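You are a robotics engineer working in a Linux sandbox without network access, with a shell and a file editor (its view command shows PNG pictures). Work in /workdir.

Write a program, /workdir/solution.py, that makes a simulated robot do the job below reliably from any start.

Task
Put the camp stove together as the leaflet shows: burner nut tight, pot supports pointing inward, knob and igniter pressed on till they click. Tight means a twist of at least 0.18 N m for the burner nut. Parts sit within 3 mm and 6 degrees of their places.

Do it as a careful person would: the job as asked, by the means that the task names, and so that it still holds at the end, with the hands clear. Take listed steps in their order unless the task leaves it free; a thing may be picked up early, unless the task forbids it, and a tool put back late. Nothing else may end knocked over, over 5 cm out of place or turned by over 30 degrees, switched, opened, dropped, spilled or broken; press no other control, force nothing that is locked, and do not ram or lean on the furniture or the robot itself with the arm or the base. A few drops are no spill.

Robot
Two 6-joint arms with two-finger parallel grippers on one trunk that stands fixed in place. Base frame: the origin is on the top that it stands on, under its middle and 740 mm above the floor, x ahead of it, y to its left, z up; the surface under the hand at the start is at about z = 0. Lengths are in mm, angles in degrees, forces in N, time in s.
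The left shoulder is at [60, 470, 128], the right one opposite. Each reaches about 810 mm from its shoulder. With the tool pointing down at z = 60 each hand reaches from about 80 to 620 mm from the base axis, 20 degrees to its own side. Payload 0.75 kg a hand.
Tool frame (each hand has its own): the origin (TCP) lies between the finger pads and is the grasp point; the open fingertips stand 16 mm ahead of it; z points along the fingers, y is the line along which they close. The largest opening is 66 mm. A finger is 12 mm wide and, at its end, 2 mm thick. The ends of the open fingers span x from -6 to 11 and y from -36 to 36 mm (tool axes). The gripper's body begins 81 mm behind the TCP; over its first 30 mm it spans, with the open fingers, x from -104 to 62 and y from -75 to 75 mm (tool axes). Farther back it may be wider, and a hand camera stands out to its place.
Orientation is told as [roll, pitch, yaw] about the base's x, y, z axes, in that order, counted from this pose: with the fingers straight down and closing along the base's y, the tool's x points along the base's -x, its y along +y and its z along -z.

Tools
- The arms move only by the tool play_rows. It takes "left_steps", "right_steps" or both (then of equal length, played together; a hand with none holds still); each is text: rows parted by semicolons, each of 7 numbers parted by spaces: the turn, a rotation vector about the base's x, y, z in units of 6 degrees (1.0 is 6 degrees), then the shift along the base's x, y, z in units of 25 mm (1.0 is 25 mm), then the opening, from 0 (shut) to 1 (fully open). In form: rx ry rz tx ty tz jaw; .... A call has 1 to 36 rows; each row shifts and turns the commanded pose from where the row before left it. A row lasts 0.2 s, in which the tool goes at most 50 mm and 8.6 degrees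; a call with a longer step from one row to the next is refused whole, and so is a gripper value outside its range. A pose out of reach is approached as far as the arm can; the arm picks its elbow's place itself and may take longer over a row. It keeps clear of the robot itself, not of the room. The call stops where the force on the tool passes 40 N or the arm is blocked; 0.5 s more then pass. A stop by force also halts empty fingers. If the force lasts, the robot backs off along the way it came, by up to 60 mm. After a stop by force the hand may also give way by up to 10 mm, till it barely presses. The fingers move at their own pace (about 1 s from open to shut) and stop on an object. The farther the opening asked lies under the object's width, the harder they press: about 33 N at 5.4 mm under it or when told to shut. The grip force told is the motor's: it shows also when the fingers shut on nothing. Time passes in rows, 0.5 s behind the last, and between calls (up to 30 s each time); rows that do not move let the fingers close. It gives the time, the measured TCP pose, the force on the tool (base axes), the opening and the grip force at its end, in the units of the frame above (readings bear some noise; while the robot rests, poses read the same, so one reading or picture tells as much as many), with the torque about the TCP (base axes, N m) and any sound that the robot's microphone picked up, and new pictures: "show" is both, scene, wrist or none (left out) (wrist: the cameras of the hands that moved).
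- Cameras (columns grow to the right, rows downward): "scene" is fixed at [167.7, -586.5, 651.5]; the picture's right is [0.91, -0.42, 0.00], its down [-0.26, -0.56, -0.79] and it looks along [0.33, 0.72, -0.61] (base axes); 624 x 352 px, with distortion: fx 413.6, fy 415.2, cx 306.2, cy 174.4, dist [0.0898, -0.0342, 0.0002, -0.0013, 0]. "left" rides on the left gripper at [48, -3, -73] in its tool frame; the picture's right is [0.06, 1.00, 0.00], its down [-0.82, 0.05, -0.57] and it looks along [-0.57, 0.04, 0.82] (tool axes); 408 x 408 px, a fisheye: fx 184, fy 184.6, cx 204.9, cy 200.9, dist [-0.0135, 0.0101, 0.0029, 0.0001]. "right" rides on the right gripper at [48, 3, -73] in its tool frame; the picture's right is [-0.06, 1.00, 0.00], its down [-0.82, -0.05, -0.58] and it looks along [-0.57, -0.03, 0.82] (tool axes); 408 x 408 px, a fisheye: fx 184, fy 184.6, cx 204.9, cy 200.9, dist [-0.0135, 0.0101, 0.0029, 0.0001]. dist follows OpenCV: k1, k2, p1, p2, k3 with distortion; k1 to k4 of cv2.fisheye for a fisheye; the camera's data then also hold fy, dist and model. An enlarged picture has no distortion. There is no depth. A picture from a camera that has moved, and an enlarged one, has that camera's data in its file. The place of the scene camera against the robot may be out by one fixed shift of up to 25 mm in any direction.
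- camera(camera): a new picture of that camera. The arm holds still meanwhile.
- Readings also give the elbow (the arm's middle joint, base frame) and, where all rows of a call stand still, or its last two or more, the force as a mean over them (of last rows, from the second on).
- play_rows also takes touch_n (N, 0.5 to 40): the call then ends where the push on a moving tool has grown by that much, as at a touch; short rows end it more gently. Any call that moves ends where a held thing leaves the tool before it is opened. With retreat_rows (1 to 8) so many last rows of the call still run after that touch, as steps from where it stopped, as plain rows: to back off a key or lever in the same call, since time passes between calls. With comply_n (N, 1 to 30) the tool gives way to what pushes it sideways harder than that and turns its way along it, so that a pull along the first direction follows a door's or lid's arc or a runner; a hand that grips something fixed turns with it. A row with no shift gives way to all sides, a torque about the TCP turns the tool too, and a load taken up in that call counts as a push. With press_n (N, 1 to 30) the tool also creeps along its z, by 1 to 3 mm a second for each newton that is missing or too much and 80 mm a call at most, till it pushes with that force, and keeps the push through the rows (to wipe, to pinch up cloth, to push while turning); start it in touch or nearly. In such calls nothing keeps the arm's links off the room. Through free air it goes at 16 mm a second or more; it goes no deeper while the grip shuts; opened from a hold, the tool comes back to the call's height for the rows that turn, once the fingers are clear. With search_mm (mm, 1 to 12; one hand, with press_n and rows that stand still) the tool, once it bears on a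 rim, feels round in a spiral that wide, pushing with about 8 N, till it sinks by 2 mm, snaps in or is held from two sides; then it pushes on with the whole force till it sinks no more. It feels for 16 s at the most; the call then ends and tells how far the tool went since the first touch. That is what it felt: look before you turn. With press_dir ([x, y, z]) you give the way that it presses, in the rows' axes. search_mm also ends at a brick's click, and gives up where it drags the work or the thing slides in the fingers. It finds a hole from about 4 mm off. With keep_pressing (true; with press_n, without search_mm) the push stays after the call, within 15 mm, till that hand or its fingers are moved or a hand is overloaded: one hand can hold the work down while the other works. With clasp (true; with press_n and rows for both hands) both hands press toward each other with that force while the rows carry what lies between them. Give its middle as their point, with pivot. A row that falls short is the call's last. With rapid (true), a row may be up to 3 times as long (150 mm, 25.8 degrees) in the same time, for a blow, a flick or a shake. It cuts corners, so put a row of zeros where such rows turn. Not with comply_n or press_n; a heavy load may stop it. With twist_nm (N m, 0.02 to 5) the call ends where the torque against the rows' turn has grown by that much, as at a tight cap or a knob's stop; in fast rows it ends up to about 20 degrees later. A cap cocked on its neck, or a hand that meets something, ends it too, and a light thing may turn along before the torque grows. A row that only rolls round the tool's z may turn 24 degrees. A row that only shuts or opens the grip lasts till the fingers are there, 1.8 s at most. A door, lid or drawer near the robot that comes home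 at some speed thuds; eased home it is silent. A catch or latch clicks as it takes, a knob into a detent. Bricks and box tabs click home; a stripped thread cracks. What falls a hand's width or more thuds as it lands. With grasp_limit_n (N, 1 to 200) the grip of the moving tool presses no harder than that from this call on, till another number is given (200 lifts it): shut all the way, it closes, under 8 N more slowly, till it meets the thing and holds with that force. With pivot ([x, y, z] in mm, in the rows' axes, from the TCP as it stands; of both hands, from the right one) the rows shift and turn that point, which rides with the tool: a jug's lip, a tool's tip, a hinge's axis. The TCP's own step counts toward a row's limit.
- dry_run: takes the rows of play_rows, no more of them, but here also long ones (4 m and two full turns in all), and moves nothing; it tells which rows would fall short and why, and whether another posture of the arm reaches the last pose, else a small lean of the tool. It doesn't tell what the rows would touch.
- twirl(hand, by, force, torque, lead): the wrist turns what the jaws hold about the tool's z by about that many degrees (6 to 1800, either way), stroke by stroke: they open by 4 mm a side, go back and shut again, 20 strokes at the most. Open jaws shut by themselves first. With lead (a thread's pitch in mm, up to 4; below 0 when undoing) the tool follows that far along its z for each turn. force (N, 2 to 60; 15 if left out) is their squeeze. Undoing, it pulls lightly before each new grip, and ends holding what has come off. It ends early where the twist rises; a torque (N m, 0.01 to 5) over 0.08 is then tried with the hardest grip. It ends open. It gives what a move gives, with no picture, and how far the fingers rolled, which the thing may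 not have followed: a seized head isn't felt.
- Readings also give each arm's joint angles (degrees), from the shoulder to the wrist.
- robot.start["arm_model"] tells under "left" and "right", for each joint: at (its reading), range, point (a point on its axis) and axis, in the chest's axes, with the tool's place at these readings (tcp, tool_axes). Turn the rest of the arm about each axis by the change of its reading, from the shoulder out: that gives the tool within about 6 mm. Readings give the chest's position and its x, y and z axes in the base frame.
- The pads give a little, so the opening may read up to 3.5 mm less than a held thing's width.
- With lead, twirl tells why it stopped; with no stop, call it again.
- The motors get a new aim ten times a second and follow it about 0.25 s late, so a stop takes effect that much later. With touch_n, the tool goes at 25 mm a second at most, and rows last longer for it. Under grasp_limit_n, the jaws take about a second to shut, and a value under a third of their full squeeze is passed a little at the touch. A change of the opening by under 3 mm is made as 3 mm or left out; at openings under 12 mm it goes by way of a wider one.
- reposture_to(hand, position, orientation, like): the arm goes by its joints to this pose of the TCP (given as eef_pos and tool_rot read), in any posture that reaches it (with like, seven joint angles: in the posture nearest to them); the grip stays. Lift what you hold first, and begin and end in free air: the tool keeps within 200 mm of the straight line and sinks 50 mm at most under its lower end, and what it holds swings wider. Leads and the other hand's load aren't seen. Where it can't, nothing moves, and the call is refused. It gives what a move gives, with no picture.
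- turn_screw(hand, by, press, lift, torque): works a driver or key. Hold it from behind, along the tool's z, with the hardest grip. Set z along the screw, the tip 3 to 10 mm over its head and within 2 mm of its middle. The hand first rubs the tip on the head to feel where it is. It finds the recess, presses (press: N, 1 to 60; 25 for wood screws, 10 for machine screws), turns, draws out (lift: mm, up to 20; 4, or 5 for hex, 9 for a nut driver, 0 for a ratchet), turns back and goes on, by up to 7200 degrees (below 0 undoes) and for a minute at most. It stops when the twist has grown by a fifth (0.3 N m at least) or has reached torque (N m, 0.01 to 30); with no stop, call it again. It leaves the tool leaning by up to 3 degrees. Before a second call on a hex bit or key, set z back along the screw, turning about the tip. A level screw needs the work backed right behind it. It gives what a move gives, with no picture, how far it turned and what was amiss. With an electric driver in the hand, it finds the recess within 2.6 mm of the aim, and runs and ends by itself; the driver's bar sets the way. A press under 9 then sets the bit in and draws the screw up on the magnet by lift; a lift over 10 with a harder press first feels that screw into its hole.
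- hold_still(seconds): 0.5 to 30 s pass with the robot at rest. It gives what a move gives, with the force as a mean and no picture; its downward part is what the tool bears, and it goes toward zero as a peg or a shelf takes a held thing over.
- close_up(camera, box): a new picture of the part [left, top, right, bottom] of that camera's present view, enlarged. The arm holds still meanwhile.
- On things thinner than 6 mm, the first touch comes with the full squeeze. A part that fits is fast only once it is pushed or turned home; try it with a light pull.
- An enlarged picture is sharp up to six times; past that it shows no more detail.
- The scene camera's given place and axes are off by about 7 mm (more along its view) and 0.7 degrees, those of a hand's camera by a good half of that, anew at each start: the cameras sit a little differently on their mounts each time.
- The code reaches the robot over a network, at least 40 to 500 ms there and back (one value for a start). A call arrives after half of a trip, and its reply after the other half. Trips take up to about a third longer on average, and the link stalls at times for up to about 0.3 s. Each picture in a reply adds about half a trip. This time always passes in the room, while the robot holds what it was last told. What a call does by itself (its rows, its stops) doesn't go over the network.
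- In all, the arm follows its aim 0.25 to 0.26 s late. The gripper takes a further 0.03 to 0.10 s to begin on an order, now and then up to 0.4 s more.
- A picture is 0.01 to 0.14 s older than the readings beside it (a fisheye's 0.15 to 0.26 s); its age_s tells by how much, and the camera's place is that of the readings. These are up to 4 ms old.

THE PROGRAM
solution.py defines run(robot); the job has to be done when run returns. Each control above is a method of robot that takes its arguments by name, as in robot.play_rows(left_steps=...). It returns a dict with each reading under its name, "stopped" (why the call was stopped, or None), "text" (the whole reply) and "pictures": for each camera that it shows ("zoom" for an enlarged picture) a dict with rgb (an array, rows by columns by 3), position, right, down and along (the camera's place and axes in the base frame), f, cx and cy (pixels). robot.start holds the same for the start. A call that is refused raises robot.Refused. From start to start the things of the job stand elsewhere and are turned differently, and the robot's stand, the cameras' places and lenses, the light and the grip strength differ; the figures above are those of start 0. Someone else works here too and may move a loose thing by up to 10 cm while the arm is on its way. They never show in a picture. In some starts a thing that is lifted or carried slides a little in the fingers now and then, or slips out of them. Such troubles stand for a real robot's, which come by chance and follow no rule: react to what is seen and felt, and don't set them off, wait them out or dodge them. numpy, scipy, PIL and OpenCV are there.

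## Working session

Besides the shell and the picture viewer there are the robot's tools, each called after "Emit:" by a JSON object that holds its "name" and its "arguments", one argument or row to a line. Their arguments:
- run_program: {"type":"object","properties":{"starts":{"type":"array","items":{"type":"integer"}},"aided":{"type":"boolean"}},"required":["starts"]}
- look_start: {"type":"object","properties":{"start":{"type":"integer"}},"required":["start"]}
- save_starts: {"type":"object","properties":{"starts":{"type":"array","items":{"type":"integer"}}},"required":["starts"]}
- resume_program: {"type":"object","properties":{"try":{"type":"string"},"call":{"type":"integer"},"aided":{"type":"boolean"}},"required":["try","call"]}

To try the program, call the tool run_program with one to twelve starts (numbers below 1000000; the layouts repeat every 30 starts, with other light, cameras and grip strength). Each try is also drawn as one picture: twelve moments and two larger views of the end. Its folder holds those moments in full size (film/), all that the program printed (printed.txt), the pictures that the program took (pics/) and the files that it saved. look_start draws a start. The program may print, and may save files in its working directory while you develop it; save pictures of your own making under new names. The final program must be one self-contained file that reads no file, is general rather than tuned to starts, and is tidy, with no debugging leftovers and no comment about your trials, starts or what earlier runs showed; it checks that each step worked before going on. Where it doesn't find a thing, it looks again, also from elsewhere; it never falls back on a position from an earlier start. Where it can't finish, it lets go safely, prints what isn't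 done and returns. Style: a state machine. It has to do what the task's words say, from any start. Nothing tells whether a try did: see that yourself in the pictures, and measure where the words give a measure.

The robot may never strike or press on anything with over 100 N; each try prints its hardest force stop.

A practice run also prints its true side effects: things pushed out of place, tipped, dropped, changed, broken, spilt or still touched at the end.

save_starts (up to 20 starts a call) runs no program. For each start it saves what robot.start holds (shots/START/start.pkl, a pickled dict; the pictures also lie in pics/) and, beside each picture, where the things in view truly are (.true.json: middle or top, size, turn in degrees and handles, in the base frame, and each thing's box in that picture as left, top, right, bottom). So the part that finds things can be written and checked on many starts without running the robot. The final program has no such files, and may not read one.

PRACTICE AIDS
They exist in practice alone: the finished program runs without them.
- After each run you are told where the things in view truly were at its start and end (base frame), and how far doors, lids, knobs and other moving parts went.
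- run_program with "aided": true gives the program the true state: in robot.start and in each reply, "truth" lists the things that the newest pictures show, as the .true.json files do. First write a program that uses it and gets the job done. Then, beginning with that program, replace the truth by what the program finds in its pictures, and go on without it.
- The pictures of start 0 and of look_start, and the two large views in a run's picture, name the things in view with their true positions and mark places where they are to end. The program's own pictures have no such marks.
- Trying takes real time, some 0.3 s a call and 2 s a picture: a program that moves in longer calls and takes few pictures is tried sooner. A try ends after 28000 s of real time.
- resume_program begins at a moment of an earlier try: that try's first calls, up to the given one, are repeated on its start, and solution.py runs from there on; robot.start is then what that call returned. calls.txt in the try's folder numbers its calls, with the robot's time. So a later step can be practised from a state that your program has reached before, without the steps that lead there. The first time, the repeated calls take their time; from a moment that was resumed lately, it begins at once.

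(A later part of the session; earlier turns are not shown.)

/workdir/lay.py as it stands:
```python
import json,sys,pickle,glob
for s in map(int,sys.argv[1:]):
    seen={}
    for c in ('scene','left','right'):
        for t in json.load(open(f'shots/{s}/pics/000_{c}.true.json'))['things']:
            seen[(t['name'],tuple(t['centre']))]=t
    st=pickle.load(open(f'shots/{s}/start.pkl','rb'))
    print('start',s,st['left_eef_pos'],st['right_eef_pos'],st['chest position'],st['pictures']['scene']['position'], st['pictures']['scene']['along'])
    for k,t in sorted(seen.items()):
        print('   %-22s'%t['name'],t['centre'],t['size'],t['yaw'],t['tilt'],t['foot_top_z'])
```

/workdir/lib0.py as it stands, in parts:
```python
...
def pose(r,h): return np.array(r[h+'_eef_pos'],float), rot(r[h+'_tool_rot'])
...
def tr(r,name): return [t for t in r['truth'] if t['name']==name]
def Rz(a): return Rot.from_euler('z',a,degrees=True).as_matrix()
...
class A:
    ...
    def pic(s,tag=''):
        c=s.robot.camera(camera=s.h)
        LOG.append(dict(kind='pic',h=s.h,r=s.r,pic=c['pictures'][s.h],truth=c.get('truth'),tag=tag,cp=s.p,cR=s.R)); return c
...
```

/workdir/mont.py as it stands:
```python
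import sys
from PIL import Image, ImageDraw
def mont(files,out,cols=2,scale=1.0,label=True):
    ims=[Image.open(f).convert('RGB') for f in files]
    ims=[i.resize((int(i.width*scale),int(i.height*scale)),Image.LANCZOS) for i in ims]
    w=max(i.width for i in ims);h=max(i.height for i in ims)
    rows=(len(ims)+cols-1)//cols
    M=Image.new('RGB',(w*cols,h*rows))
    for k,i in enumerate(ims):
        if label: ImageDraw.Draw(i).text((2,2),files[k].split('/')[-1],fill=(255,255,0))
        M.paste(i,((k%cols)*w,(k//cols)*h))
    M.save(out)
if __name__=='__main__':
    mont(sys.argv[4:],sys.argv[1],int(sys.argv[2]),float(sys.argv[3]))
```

Emit:
{"name": "run_program", "arguments": {
  "starts": [9,11,6],
  "aided": true
}}

```text
start 9: the program ran to its end; ended at 148 s after 104 calls; force stops 0; side effects: none; picture: runs/004_start9/film.png
truly, at the start (base frame, mm): camp stove base middle [291.0, -13.0, 43.0], turned -84.0 degrees; brass air collar middle [459.0, 19.0, 9.0], turned 74.0 degrees; wind guard middle [178.0, 244.0, 7.0], turned 178.0 degrees; copper burner head middle [84.0, 149.0, 12.0], turned -90.0 degrees; flame disc middle [437.0, 254.0, 5.0], turned 47.0 degrees; pot support middle [246.0, -210.0, 43.0], turned 103.0 degrees; pot support middle [261.0, -276.0, 43.0], turned -77.0 degrees; pot support middle [309.0, -196.0, 43.0], turned 103.0 degrees; pot support middle [324.0, -262.0, 43.0], turned -77.0 degrees; burner nut middle [457.0, -83.0, 6.0], turned 164.0 degrees; red gas knob middle [301.0, 289.0, 10.0], turned 94.0 degrees; push igniter middle [463.0, -144.0, 10.0], turned 122.0 degrees; slotted wooden block middle [316.0, -229.0, 10.0], turned -77.0 degrees; leaflet middle [629.0, -19.0, 133.0], turned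 -92.0 degrees
truly, at the end (base frame, mm): camp stove base middle [292.0, -13.0, 43.0], turned -84.0 degrees; brass air collar middle [459.0, 19.0, 9.0], turned 74.0 degrees; wind guard middle [178.0, 244.0, 7.0], turned 178.0 degrees; copper burner head middle [84.0, 149.0, 12.0], turned -90.0 degrees; flame disc middle [437.0, 254.0, 5.0], turned 47.0 degrees; pot support middle [246.0, -210.0, 43.0], turned 103.0 degrees; pot support middle [261.0, -276.0, 43.0], turned -77.0 degrees; pot support middle [309.0, -196.0, 43.0], turned 103.0 degrees; pot support middle [324.0, -262.0, 43.0], turned -77.0 degrees; burner nut middle [457.0, -83.0, 6.0], turned 164.0 degrees; red gas knob middle [301.0, 289.0, 10.0], turned 94.0 degrees; push igniter middle [463.0, -144.0, 10.0], turned 122.0 degrees; slotted wooden block middle [316.0, -229.0, 10.0], turned -77.0 degrees
7, 0.2, -1.0]
left_wrist_torque: [0.04, -0.01, -0.03]
left_width: 66.1
left_grasp_force: 0.0
left_joint angles: [24.9, -26.5, 0.0, 117.4, 0.6, 72.9, 26.2]
left_elbow: [-12.9, 504.1, 423.0]
right_eef_pos: [310.2, -19.1, 144.8]
right_tool_rot: [0.9, 15.3, 60.1]
right_force: [-2.1, -4.3, 0.7]
right_wrist_torque: [0.15, -0.02, 0.02]
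right_width: 66.1
right_grasp_force: 0.2
right_joint angles: [60.6, 56.9, 0.0, 14.6, 1.2, 123.8, 1.0]
right_elbow: [199.1, -223.1, 241.9]
right hand out of reach, approached as far as the arm can: row 9 (row 9: joint 5 at its end (1 is at the shoulder); short by 10.0 mm and 5.0 degrees)
right joints allow a turn about the tool's z of: [170.0, -170.0]
chest position: [-0.1, 0.2, 128.0]
chest axes: [[1.0, 0.0, 0.0], [0.0, 1.0, 0.0], [0.0, 0.0, 1.0]]
 120.9 [310.2, -19.1, 144.8] [0.9, 15.3, 60.1] F [-2.1, -4.3, 0.7] [0.15, -0.02, 0.02] w 66.1 0.2 None
 123.5 [346.0, -41.0, 133.4] [20.9, -3.0, 58.0] F [8.5, 8.3, 1.3] [-0.19, 0.07, 0.06] w 66.1 0.1 None
 126.3 [272.4, -1.0, 144.7] [-19.0, -4.3, 62.5] F [-2.7, -9.8, -1.7] [0.15, 0.03, 0.07] w 66.1 0.0 None
!! time_s: 128.3
left_eef_pos: [308.8, 352.7, 227.1]
left_tool_rot: [-7.9, -14.3, 2.5]
left_force: [0.7, -0.6, 0.1]
left_wrist_torque: [0.01, -0.02, -0.02]
left_width: 66.1
left_grasp_force: 0.0
left_joint angles: [24.8, -26.6, 0.0, 117.4, 0.6, 72.9, 26.2]
left_elbow: [-12.9, 504.1, 423.0]
right_eef_pos: [289.3, -30.4, 211.3]
right_tool_rot: [-6.2, 11.5, 59.7]
right_force: [-4.3, -8.0, -3.5]
right_wrist_torque: [0.34, -0.22, -0.02]
right_width: 66.1
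right_grasp_force: 0.0
right_joint angles: [64.6, 47.5, 0.0, 19.2, -6.3, 125.2, 1.1]
right_elbow: [171.9, -233.9, 287.0]
right hand out of reach, approached as far as the arm can: row 4 (row 4: joint 5 at its end (1 is at the shoulder); short by 16.0 mm and 4.0 degrees)
right joints allow a turn about the tool's z of: [170.0, -170.0]
chest position: [-0.1, 0.2, 128.0]
chest axes: [[1.0, 0.0, 0.0], [0.0, 1.0, 0.0], [0.0, 0.0, 1.0]]
 128.3 [289.3, -30.4, 211.3] [-6.2, 11.5, 59.7] F [-4.3, -8.0, -3.5] [0.34, -0.22, -0.02] w 66.1 0.0 None
 131.3 [227.4, -136.0, 78.2] [-6.0, -12.5, 59.7] F [2.2, 6.4, -0.4] [-0.12, 0.11, -0.06] w 66.1 0.0 None
 133.1 [227.3, -136.1, 78.2] [-6.0, -12.5, 59.7] F [3.2, 5.3, -0.1] [-0.13, 0.09, -0.03] w 66.1 0.1 None
 141.5 [299.8, -8.4, 81.8] [-5.8, -13.1, 59.7] F [-3.0, -5.1, 0.8] [0.05, -0.08, 0.02] w 33.1 0.1 None
 144.5 [300.7, -9.7, 82.0] [-6.2, -12.9, 59.7] F [-3.2, -5.2, 0.1] [-0.1, 0.0, 0.0] w 0.0 25.3 None

start 11: the program ran to its end; ended at 123 s after 104 calls; force stops 0; side effects: none; picture: runs/004_start11/film.png
truly, at the start (base frame, mm): camp stove base middle [307.0, 0.0, 43.0], turned -90.0 degrees; brass air collar middle [236.0, 179.0, 9.0], turned -125.0 degrees; wind guard middle [462.0, 295.0, 7.0], turned 63.0 degrees; copper burner head middle [261.0, 292.0, 12.0], turned 34.0 degrees; flame disc middle [346.0, 172.0, 5.0], turned 48.0 degrees; pot support middle [263.0, -220.0, 43.0], turned 72.0 degrees; pot support middle [242.0, -284.0, 43.0], turned -108.0 degrees; pot support middle [325.0, -240.0, 43.0], turned 72.0 degrees; pot support middle [304.0, -304.0, 43.0], turned -108.0 degrees; burner nut middle [410.0, 120.0, 6.0], turned -40.0 degrees; red gas knob middle [453.0, 51.0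, 10.0], turned 102.0 degrees; push igniter middle [290.0, -129.0, 10.0], turned 138.0 degrees; slotted wooden block middle [314.0, -272.0, 10.0], turned -108.0 degrees; leaflet middle [591.0, -16.0, 133.0], turned -91.0 degrees
truly, at the end (base frame, mm): camp stove base middle [307.0, 0.0, 43.0], turned -90.0 degrees; brass air collar middle [236.0, 179.0, 9.0], turned -125.0 degrees; wind guard middle [462.0, 295.0, 7.0], turned 63.0 degrees; copper burner head middle [261.0, 292.0, 12.0], turned 34.0 degrees; flame disc middle [346.0, 172.0, 5.0], turned 48.0 degrees; pot support middle [263.0, -220.0, 43.0], turned 72.0 degrees; pot support middle [242.0, -284.0, 43.0], turned -108.0 degrees; pot support middle [325.0, -240.0, 43.0], turned 72.0 degrees; pot support middle [304.0, -304.0, 43.0], turned -108.0 degrees; burner nut middle [410.0, 120.0, 6.0], turned -40.0 degrees; red gas knob middle [453.0, 51.0, 10.0], turned 102.0 degrees; push igniter middle [290.0, -129.0, 10.0], turned 138.0 degrees; slotted wooden block middle [314.0, -272.0, 10.0], turned -108.0 degrees
3, -0.2, 0.5]
left_wrist_torque: [-0.02, 0.0, -0.03]
left_width: 66.0
left_grasp_force: 0.0
left_joint angles: [24.8, -26.5, 0.0, 117.4, 0.7, 72.9, 26.3]
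left_elbow: [-13.0, 503.6, 423.0]
right_eef_pos: [322.9, -23.6, 144.1]
right_tool_rot: [0.3, 14.7, 57.4]
right_force: [1.6, 2.0, 0.1]
right_wrist_torque: [-0.15, 0.15, 0.03]
right_width: 66.0
right_grasp_force: 0.1
right_joint angles: [59.2, 57.3, 0.0, 13.7, 0.9, 123.7, 2.2]
right_elbow: [206.0, -225.0, 240.0]
right hand out of reach, approached as far as the arm can: row 9 (row 9: joint 5 at its end (1 is at the shoulder); short by 12.0 mm and 6.0 degrees)
right joints allow a turn about the tool's z of: [170.0, -170.0]
chest position: [-0.1, -0.1, 127.9]
chest axes: [[1.0, 0.0, 0.0], [0.0, 1.0, 0.0], [0.0, 0.0, 1.0]]
 101.9 [322.9, -23.6, 144.1] [0.3, 14.7, 57.4] F [1.6, 2.0, 0.1] [-0.15, 0.15, 0.03] w 66.0 0.1 None
 104.0 [357.8, -46.9, 135.9] [21.5, -2.9, 55.1] F [4.9, 3.6, -1.8] [-0.13, 0.01, 0.06] w 66.0 0.0 None
 106.3 [285.7, -5.2, 149.0] [-18.5, -6.5, 60.4] F [-2.9, -9.5, -2.5] [0.22, 0.04, 0.03] w 66.0 0.0 None
!! time_s: 107.8
left_eef_pos: [308.6, 352.5, 226.9]
left_tool_rot: [-8.0, -14.3, 2.6]
left_force: [0.8, -0.4, -0.3]
left_wrist_torque: [0.02, -0.01, 0.03]
left_width: 66.0
left_grasp_force: 0.0
left_joint angles: [24.8, -26.5, 0.0, 117.4, 0.7, 72.9, 26.3]
left_elbow: [-13.0, 503.6, 423.0]
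right_eef_pos: [301.2, -35.0, 212.1]
right_tool_rot: [-6.4, 10.9, 57.3]
right_force: [-1.8, -4.0, -1.3]
right_wrist_torque: [-0.13, 0.0, -0.04]
right_width: 66.0
right_grasp_force: 0.0
right_joint angles: [63.1, 48.3, 0.0, 17.3, -6.6, 125.7, 1.9]
right_elbow: [179.1, -235.1, 282.9]
right hand out of reach, approached as far as the arm can: row 4 (row 4: joint 5 at its end (1 is at the shoulder); short by 15.0 mm and 4.0 degrees)
right joints allow a turn about the tool's z of: [170.0, -170.0]
chest position: [-0.1, -0.1, 127.9]
chest axes: [[1.0, 0.0, 0.0], [0.0, 1.0, 0.0], [0.0, 0.0, 1.0]]
 107.8 [301.2, -35.0, 212.1] [-6.4, 10.9, 57.3] F [-1.8, -4.0, -1.3] [-0.13, 0.0, -0.04] w 66.0 0.0 None
 110.4 [240.5, -141.2, 84.2] [-5.0, -14.1, 57.3] F [3.4, 4.7, 0.2] [-0.15, 0.14, -0.06] w 66.0 0.0 None
 111.7 [240.4, -141.4, 84.2] [-5.1, -14.1, 57.3] F [4.1, 5.7, -0.8] [-0.17, 0.09, -0.1] w 66.0 0.1 None
 117.3 [313.4, -12.7, 84.8] [-5.0, -14.5, 57.6] F [-3.9, -6.2, -0.8] [0.12, -0.15, 0.04] w 33.0 0.1 None
 119.8 [314.1, -12.7, 84.8] [-5.2, -14.6, 57.7] F [-2.5, -5.0, -0.5] [0.15, 0.02, 0.01] w 0.0 26.0 None

start 6: the program ran to its end; ended at 119 s after 104 calls; force stops 0; side effects: none; picture: runs/004_start6/film.png
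truly, at the start (base frame, mm): camp stove base middle [320.0, -22.0, 43.0], turned -89.0 degrees; brass air collar middle [83.0, 107.0, 9.0], turned 147.0 degrees; wind guard middle [325.0, 135.0, 7.0], turned 6.0 degrees; copper burner head middle [182.0, 195.0, 12.0], turned 1.0 degrees; flame disc middle [134.0, 10.0, 5.0], turned -2.0 degrees; pot support middle [266.0, -215.0, 43.0], turned 96.0 degrees; pot support middle [273.0, -282.0, 43.0], turned -84.0 degrees; pot support middle [330.0, -207.0, 43.0], turned 96.0 degrees; pot support middle [338.0, -275.0, 43.0], turned -84.0 degrees; burner nut middle [340.0, 273.0, 6.0], turned 68.0 degrees; red gas knob middle [410.0, 239.0, 10.0], turned -68.0 degrees; push igniter middle [359.0, -132.0, 10.0], turned -167.0 degrees; leaflet middle [583.0, 125.0, 133.0], turned -85.0 degrees; slotted wooden block middle [334.0, -241.0, 10.0], turned -84.0 degrees
truly, at the end (base frame, mm): camp stove base middle [320.0, -22.0, 43.0], turned -89.0 degrees; brass air collar middle [83.0, 107.0, 9.0], turned 147.0 degrees; wind guard middle [325.0, 135.0, 7.0], turned 6.0 degrees; copper burner head middle [182.0, 195.0, 12.0], turned 1.0 degrees; flame disc middle [134.0, 10.0, 5.0], turned -2.0 degrees; pot support middle [266.0, -215.0, 43.0], turned 96.0 degrees; pot support middle [273.0, -282.0, 43.0], turned -84.0 degrees; pot support middle [330.0, -207.0, 43.0], turned 96.0 degrees; pot support middle [338.0, -275.0, 43.0], turned -84.0 degrees; burner nut middle [340.0, 273.0, 6.0], turned 68.0 degrees; red gas knob middle [410.0, 239.0, 10.0], turned -68.0 degrees; push igniter middle [359.0, -132.0, 10.0], turned -167.0 degrees; slotted wooden block middle [334.0, -241.0, 10.0], turned -84.0 degrees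; leaflet middle [583.0, 125.0, 133.0], turned -85.0 degrees
5]
left_force: [0.3, -0.3, 0.2]
left_wrist_torque: [0.0, -0.04, 0.01]
left_width: 66.1
left_grasp_force: 0.1
left_joint angles: [18.0, -29.1, 0.0, 119.2, 2.6, 73.2, 23.9]
left_elbow: [-28.9, 498.7, 418.9]
right_eef_pos: [339.7, -33.4, 148.3]
right_tool_rot: [1.4, 13.4, 60.2]
right_force: [-5.1, -7.9, -1.9]
right_wrist_torque: [0.13, -0.03, 0.03]
right_width: 66.1
right_grasp_force: 0.0
right_joint angles: [57.1, 54.1, 0.0, 19.1, 0.8, 120.3, -2.6]
right_elbow: [210.8, -237.1, 256.0]
right hand out of reach, approached as far as the arm can: row 9 (row 9: the arm is stretched; short by 12.0 mm and 7.0 degrees)
right joints allow a turn about the tool's z of: [170.0, -170.0]
chest position: [-0.1, -0.1, 127.9]
chest axes: [[1.0, 0.0, 0.0], [0.0, 1.0, 0.0], [0.0, 0.0, 1.0]]
 98.7 [339.7, -33.4, 148.3] [1.4, 13.4, 60.2] F [-5.1, -7.9, -1.9] [0.13, -0.03, 0.03] w 66.1 0.0 None
 100.8 [373.9, -52.8, 135.3] [21.1, -4.5, 57.4] F [9.4, 9.2, 1.8] [-0.16, 0.06, 0.04] w 66.1 0.1 None
 103.0 [301.3, -13.3, 146.9] [-19.1, -5.9, 63.0] F [-2.1, -7.3, -1.0] [0.09, 0.06, 0.03] w 66.1 0.0 None
!! time_s: 104.4
left_eef_pos: [308.2, 380.4, 227.7]
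left_tool_rot: [-9.4, -14.2, 7.5]
left_force: [1.0, -0.9, 0.4]
left_wrist_torque: [-0.02, 0.01, 0.02]
left_width: 66.1
left_grasp_force: 0.1
left_joint angles: [18.0, -29.1, 0.0, 119.2, 2.6, 73.2, 23.9]
left_elbow: [-28.9, 498.7, 418.9]
right_eef_pos: [316.5, -46.1, 216.8]
right_tool_rot: [-5.5, 10.9, 59.6]
right_force: [-4.8, -8.4, -2.8]
right_wrist_torque: [0.1, -0.12, 0.02]
right_width: 66.1
right_grasp_force: 0.0
right_joint angles: [60.9, 46.4, 0.0, 19.9, -6.4, 124.5, -2.4]
right_elbow: [186.1, -244.0, 291.9]
right hand out of reach, approached as far as the arm can: row 4 (row 4: joint 5 at its end (1 is at the shoulder); short by 11.0 mm and 3.0 degrees)
right joints allow a turn about the tool's z of: [170.0, -170.0]
chest position: [-0.1, -0.1, 127.9]
chest axes: [[1.0, 0.0, 0.0], [0.0, 1.0, 0.0], [0.0, 0.0, 1.0]]
 104.4 [316.5, -46.1, 216.8] [-5.5, 10.9, 59.6] F [-4.8, -8.4, -2.8] [0.1, -0.12, 0.02] w 66.1 0.0 None
 106.8 [255.2, -151.0, 84.8] [-5.0, -13.7, 59.7] F [3.4, 5.3, -0.8] [-0.12, 0.08, -0.03] w 66.1 0.1 None
 108.1 [255.1, -151.1, 84.7] [-5.0, -13.7, 59.7] F [2.8, 6.1, -0.3] [-0.13, 0.11, -0.03] w 66.1 0.1 None
 113.3 [329.5, -25.6, 84.8] [-5.0, -14.0, 59.9] F [-3.6, -7.7, -0.9] [0.16, -0.03, 0.0] w 33.1 0.0 None
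 115.7 [339.1, -31.1, 86.0] [-5.5, -13.8, 59.0] F [-1.6, -9.1, 1.0] [0.18, 0.04, 0.06] w 8.0 32.5 None
```

```bash
cd /workdir; ls runs runs/*start9
```

```text
runs:
001_start0
003_start0
004_start11
004_start6
004_start9

runs/004_start9:
calls.txt
film
film.png
log.pkl
pics
printed.txt
solution.py
```

```bash
cd /workdir; python3 mont.py t/a.png 7 0.7 $(ls runs/004_start9/pics/*_zoom.png | head -56 | sed -n '1,14p;29,42p'); python3 mont.py t/b.png 5 0.95 $(ls runs/004_start9/pics/*_zoom.png | sed -n '20,28p;48,56p' | head -15); grep -n "out of reach" runs/004_start9/printed.txt
```

```text
10:left hand out of reach, approached as far as the arm can: row 12 (row 12: the arm is stretched; short by 16.0 mm and 3.0 degrees)
44:left hand out of reach, approached as far as the arm can: row 9 (row 9: joint 5 at its end (1 is at the shoulder); short by 12.0 mm and 6.0 degrees)
68:left hand out of reach, approached as far as the arm can: row 4 (row 4: joint 5 at its end (1 is at the shoulder); short by 15.0 mm and 5.0 degrees)
115:right hand out of reach, approached as far as the arm can: row 9 (row 9: joint 5 at its end (1 is at the shoulder); short by 10.0 mm and 5.0 degrees)
139:right hand out of reach, approached as far as the arm can: row 4 (row 4: joint 5 at its end (1 is at the shoulder); short by 16.0 mm and 4.0 degrees)
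```

View /workdir/t/a.png

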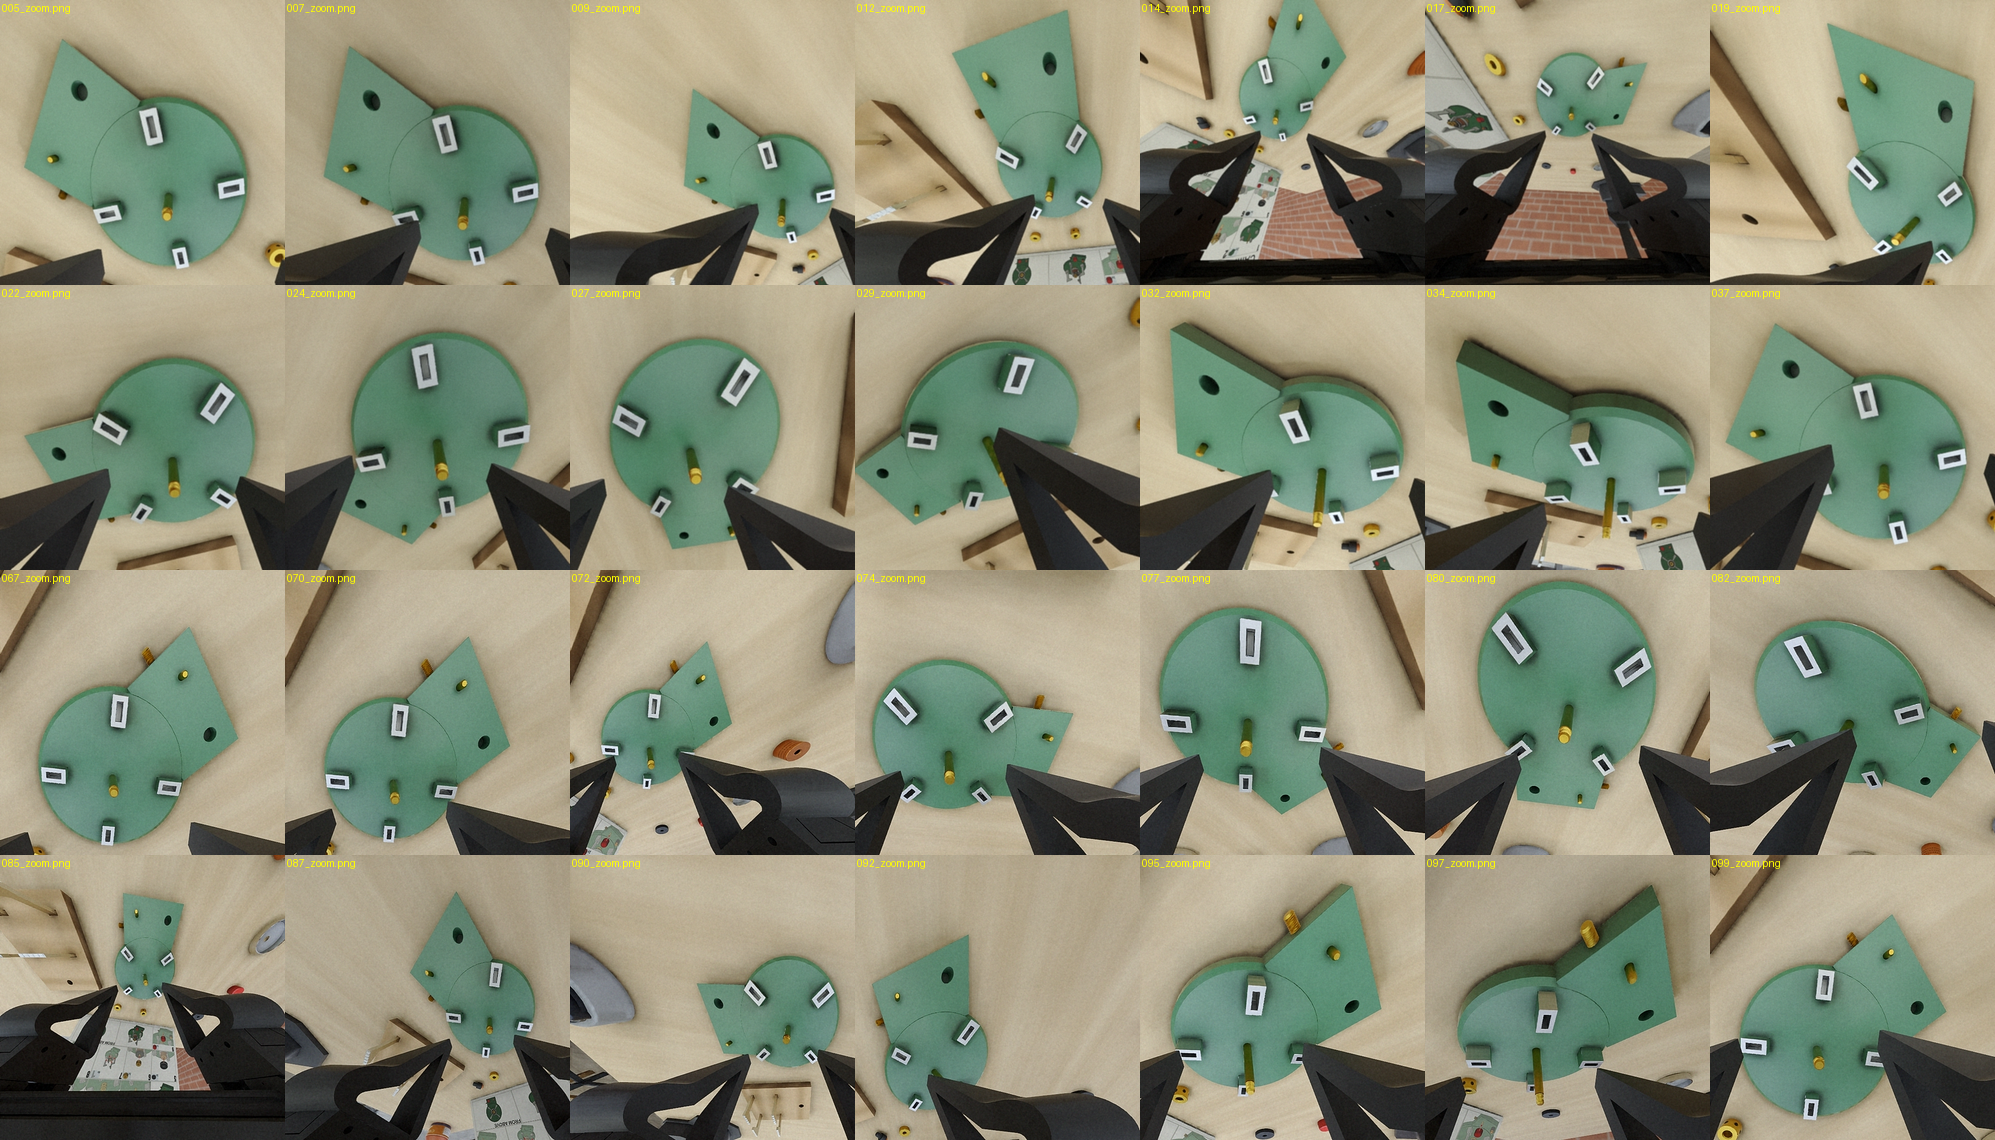

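View /workdir/t/b.png

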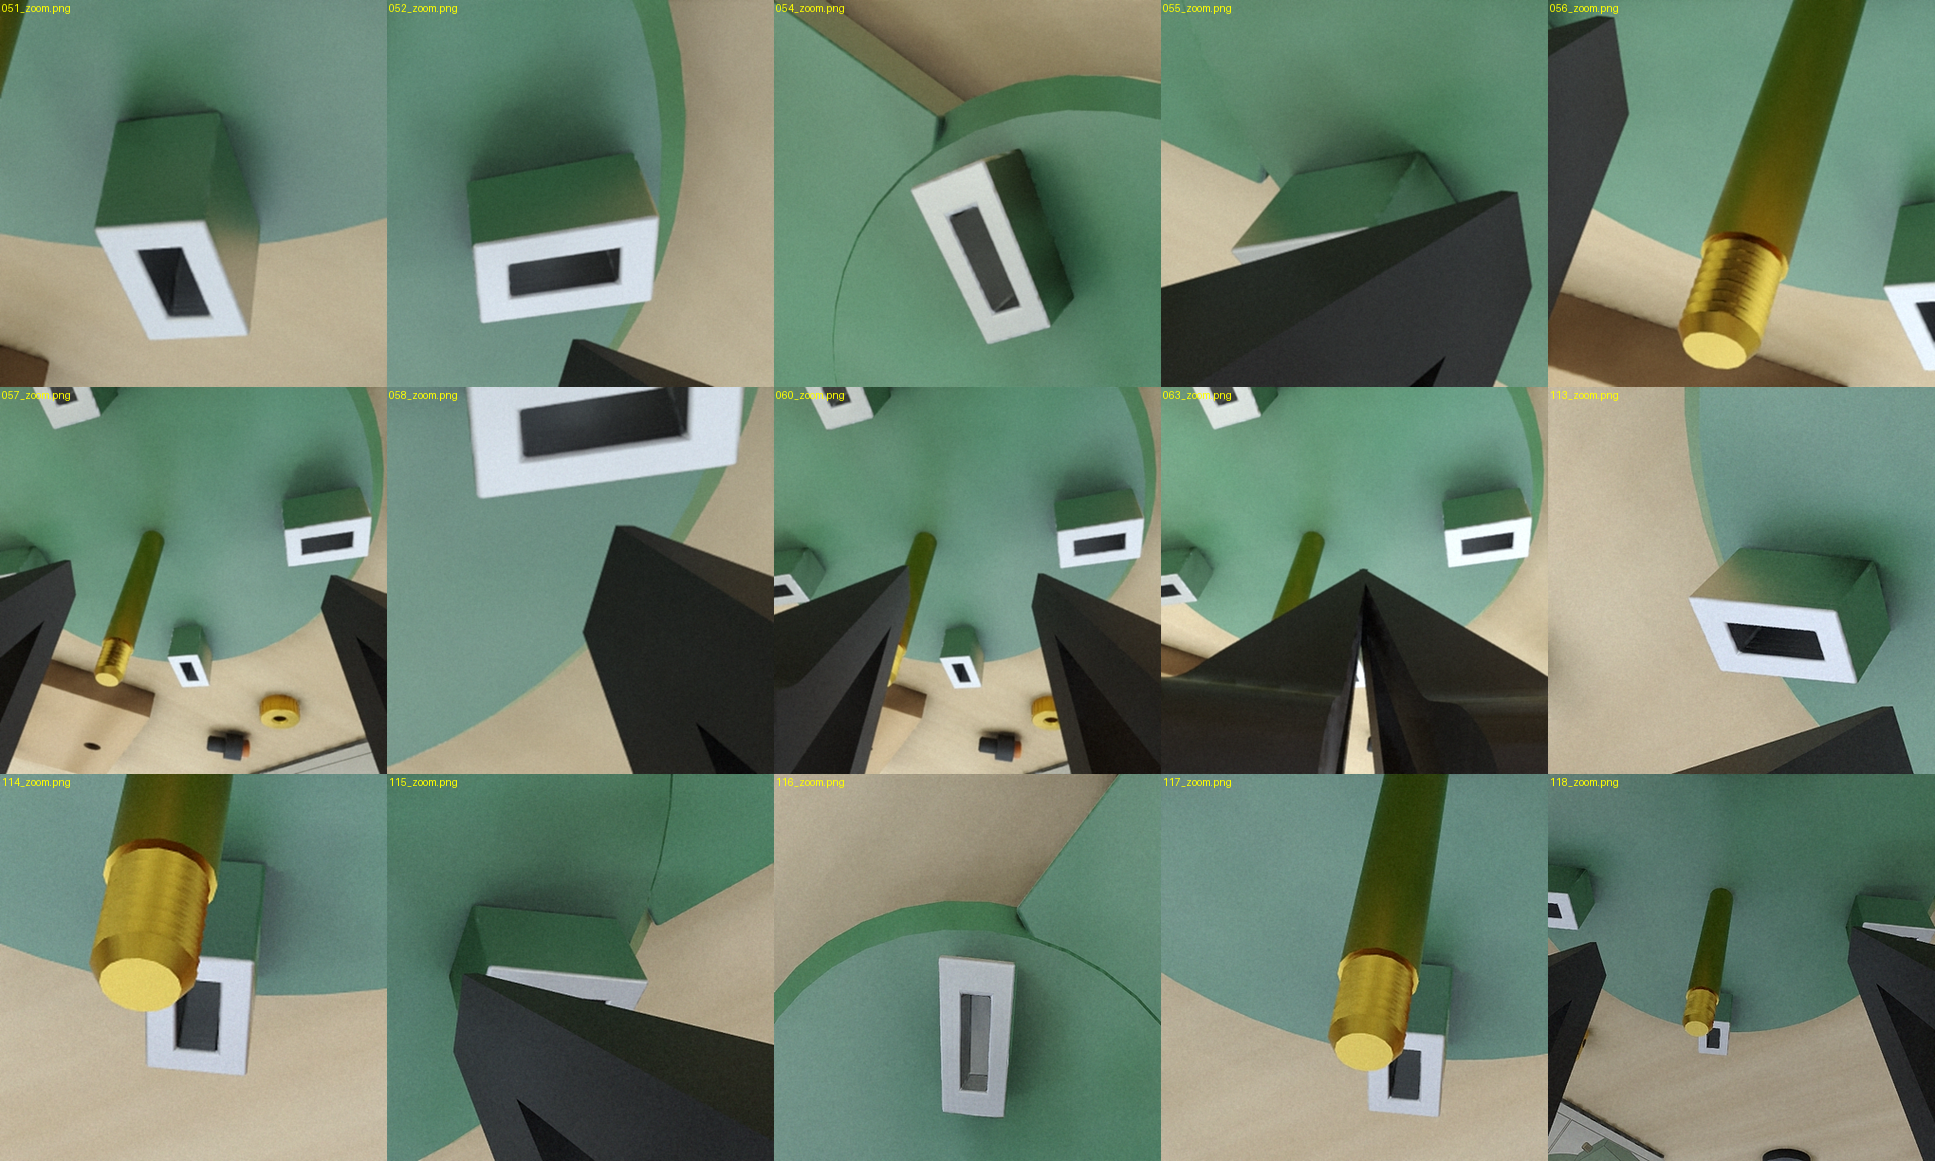

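```bash
cd /workdir
cat > an0.py <<'EOF'
import numpy as np, cv2, pickle
from scipy.spatial.transform import Rotation as Rot
from scipy.ndimage import map_coordinates
from scipy.optimize import least_squares
from lib0 import *
class View:
    def __init__(s,pic):
        s.rgb=pic['rgb']; R=np.array([pic['right'],pic['down'],pic['along']]).T
        u,_,vt=np.linalg.svd(R); s.R=u@vt; s.p=np.array(pic['position'],float); s.f=pic['f']; s.c=np.array([pic['cx'],pic['cy']])
        im=cv2.GaussianBlur(s.rgb.astype(np.float32),(0,0),0.8)+4
        r,g,b=im[...,0],im[...,1],im[...,2]
        s.ch={'white':im.min(2)/200,'green':np.clip((g-r)/(g+r),-0.1,0.15)*3,'dark':-np.log(g)*0.6,'yellow':(r-b)/200, 'bright':r/200}
    def pix(s,Q): return s.c+s.f*Q[...,:2]/Q[...,2:]
P0=dict(rs=60,L=24,W=14,l=15,w=5.6,zs=36,rd=80,zd=17,zt=20,tw=48,tl=126,sx=25,sy=-105,sz=33,sr=2.2,hx=-25,hy=-103,hr=6.5,pr=2.7,pz=85)
def seg(a,b,n,inn):
    a,b=np.array(a,float),np.array(b,float); t=(np.arange(n)+.5)/n; t=0.1+0.8*t
    return a+t[:,None]*(b-a),np.tile((b-a)/np.linalg.norm(b-a),(n,1)),np.tile(inn,(n,1))
def circ(c,r,n,a0=0,a1=360):
    a=np.radians(np.linspace(a0,a1,n,endpoint=False)); u=np.c_[np.cos(a),np.sin(a),0*a]
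    return np.array(c)+r*u,np.c_[-u[:,1],u[:,0],0*a],-u
def model(p):
    E=[]
    for k in range(4):
        R=Rz(45+90*k)
        for (L,W,sg) in ((p['L'],p['W'],1),(p['l'],p['w'],-1)):
            for s in (1,-1):
                for e in (seg([p['rs']-L/2,s*W/2,p['zs']],[p['rs']+L/2,s*W/2,p['zs']],7,[0,-s*sg,0]),seg([p['rs']+s*L/2,-W/2,p['zs']],[p['rs']+s*L/2,W/2,p['zs']],4 if sg>0 else 2,[-s*sg,0,0])):
                    E.append(('white',)+tuple(x@R.T for x in e))
    E.append(('green',)+circ([0,0,p['zd']],p['rd'],50,-45,225))
    for s in (1,-1): E.append(('green',)+seg([s*p['tw'],-66,p['zt']],[s*p['tw'],-p['tl'],p['zt']],12,[-s,0,0]))
    E.append(('green',)+seg([-p['tw'],-p['tl'],p['zt']],[p['tw'],-p['tl'],p['zt']],18,[0,1,0]))
    E.append(('dark',)+circ([p['hx'],p['hy'],p['zt']],p['hr'],14))
    E.append(('bright',)+circ([p['sx'],p['sy'],p['sz']],p['sr'],8))
    E.append(('bright',)+circ([0,0,p['pz']],p['pr'],8))
    kind=np.concatenate([[e[0]]*len(e[1]) for e in E])
    return kind,*[np.concatenate([e[i] for e in E]) for i in (1,2,3)]
def search(v,M,R,t,rng,sel):
    kind,P,T,N=M
    Q=P@R.T+t; u=v.pix(Q); d=v.pix(Q+0.1*T@R.T)-u; d/=np.linalg.norm(d,axis=1)[:,None]
    n=np.c_[-d[:,1],d[:,0]]; n*=np.sign(((v.pix(Q+0.1*N@R.T)-u)*n).sum(1))[:,None]
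    s=np.arange(-rng,rng+.01,0.5); g=np.zeros((len(P),len(s)))
    X=u[:,None]+s[None,:,None]*n[:,None]
    for k in set(kind):
        m=kind==k; f=lambda Y: map_coordinates(v.ch[k],[Y[...,1],Y[...,0]],order=1,cval=np.nan)
        g[m]=f(X[m]+n[m][:,None])-f(X[m]-n[m][:,None])
    g=np.nan_to_num(g); i=np.clip((g*np.exp(-0.5*(s/rng)**2)).argmax(1),1,len(s)-2); a=np.arange(len(P))
    for _ in range(2):
        i=np.clip(i+(g[a,i+1]>g[a,i]).astype(int)-(g[a,i-1]>g[a,i]),1,len(s)-2)
    y0,y1,y2=g[a,i-1],g[a,i],g[a,i+1]
    off=s[i]+0.5*np.clip(0.5*(y0-y2)/np.minimum(y0-2*y1+y2,-1e-6),-1,1)
    ok=(y1>0.08)&(y1>=y0)&(y1>=y2)&sel&(Q[:,2]>10)
    # silhouettes only where the top edge is the outline
    cam=-R.T@t; face=((cam-P)*N).sum(1)>0
    ok&=(kind!='green')|face|(rng>12)
    return ok,u+off[:,None]*n,n
def fit(v,M,R,t,stages=((40,'g'),(25,'g'),(14,'gw'),(8,'gw'),(5,'a'),(3,'a'),(3,'a'))):
    R0_,t0=R,t
    for rng,w in stages:
        sel=(M[0]=='green') if w=='g' else np.isin(M[0],['green','white']) if w=='gw' else np.ones(len(M[0]),bool)
        ok,X,n=search(v,M,R,t,rng,sel)
        def res(x):
            Rn=R@Rot.from_rotvec(x[:3]/100).as_matrix()
            e=((v.pix(M[1][ok]@Rn.T+t+x[3:])-X[ok])*n[ok]).sum(1)
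            pr=np.r_[Rot.from_matrix(R0_.T@Rn).as_rotvec()*57/5,(t+x[3:]-t0)/15]*(rng/6)
            return np.r_[e,pr]
        x=least_squares(res,np.zeros(6),loss='cauchy',f_scale=rng/7).x
        e=res(x)[:-6]
        R=R@Rot.from_rotvec(x[:3]/100).as_matrix(); t=t+x[3:]
    return R,t,(ok,X,n,e)
def draw(v,M,R,t,k=2):
    im=cv2.resize(v.rgb,None,fx=k,fy=k,interpolation=cv2.INTER_CUBIC)
    for u in v.pix(M[1]@R.T+t):
        if np.abs(u).max()<2000: cv2.circle(im,tuple(int(x) for x in (u+.5)*k-.5),1,(255,0,0),-1)
    return im
def grid(ims,cols,out):
    ims=list(ims)
    while len(ims)%cols: ims.append(ims[0]*0)
    cv2.imwrite(out,np.vstack([np.hstack(ims[i:i+cols]) for i in range(0,len(ims),cols)])[...,::-1])
EOF
cat > an1.py <<'EOF'
from an0 import *
D=[]
for run in ('004_start9','004_start11','004_start6'):
    L=pickle.load(open(f'runs/{run}/log.pkl','rb'))
    b=tr(L['start'],'camp stove base')[0]; Rb=Rz(b['yaw']); pb=np.array(b['centre'])*[1,1,0]+Rb@[0,23,0]
    for e in L['log']:
        if e['kind']=='zoom' and e['tag']=='base':
            v=View(e['pic']); D.append(dict(run=run,e=e,v=v,R=v.R.T@Rb,t=v.R.T@(pb-v.p),Rb=Rb,pb=pb))
M=model(P0)
ims=[]
for d in D[:38:3]:
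    R,t,(ok,X,n,e)=fit(d['v'],M,d['R'],d['t']); print(ok.sum(),np.median(abs(e)))
    ims.append(draw(d['v'],M,R,t,1))
    ims.append(draw(d['v'],M,d['R'],d['t'],1))
grid(ims[:20],5,'t/a.png')
EOF
python3 an1.py
```

```text
130 0.3736674862918846
229 0.2663722890841156
209 0.24683043152258222
234 0.37493973633397787
125 0.538794510937499
215 0.2653008615787741
112 0.5460692222409571
223 0.263908932264392
240 0.41639026056521283
246 0.26059527510923564
197 0.3124212787043847
226 0.23638868266465862
89 0.28878209393241533
```

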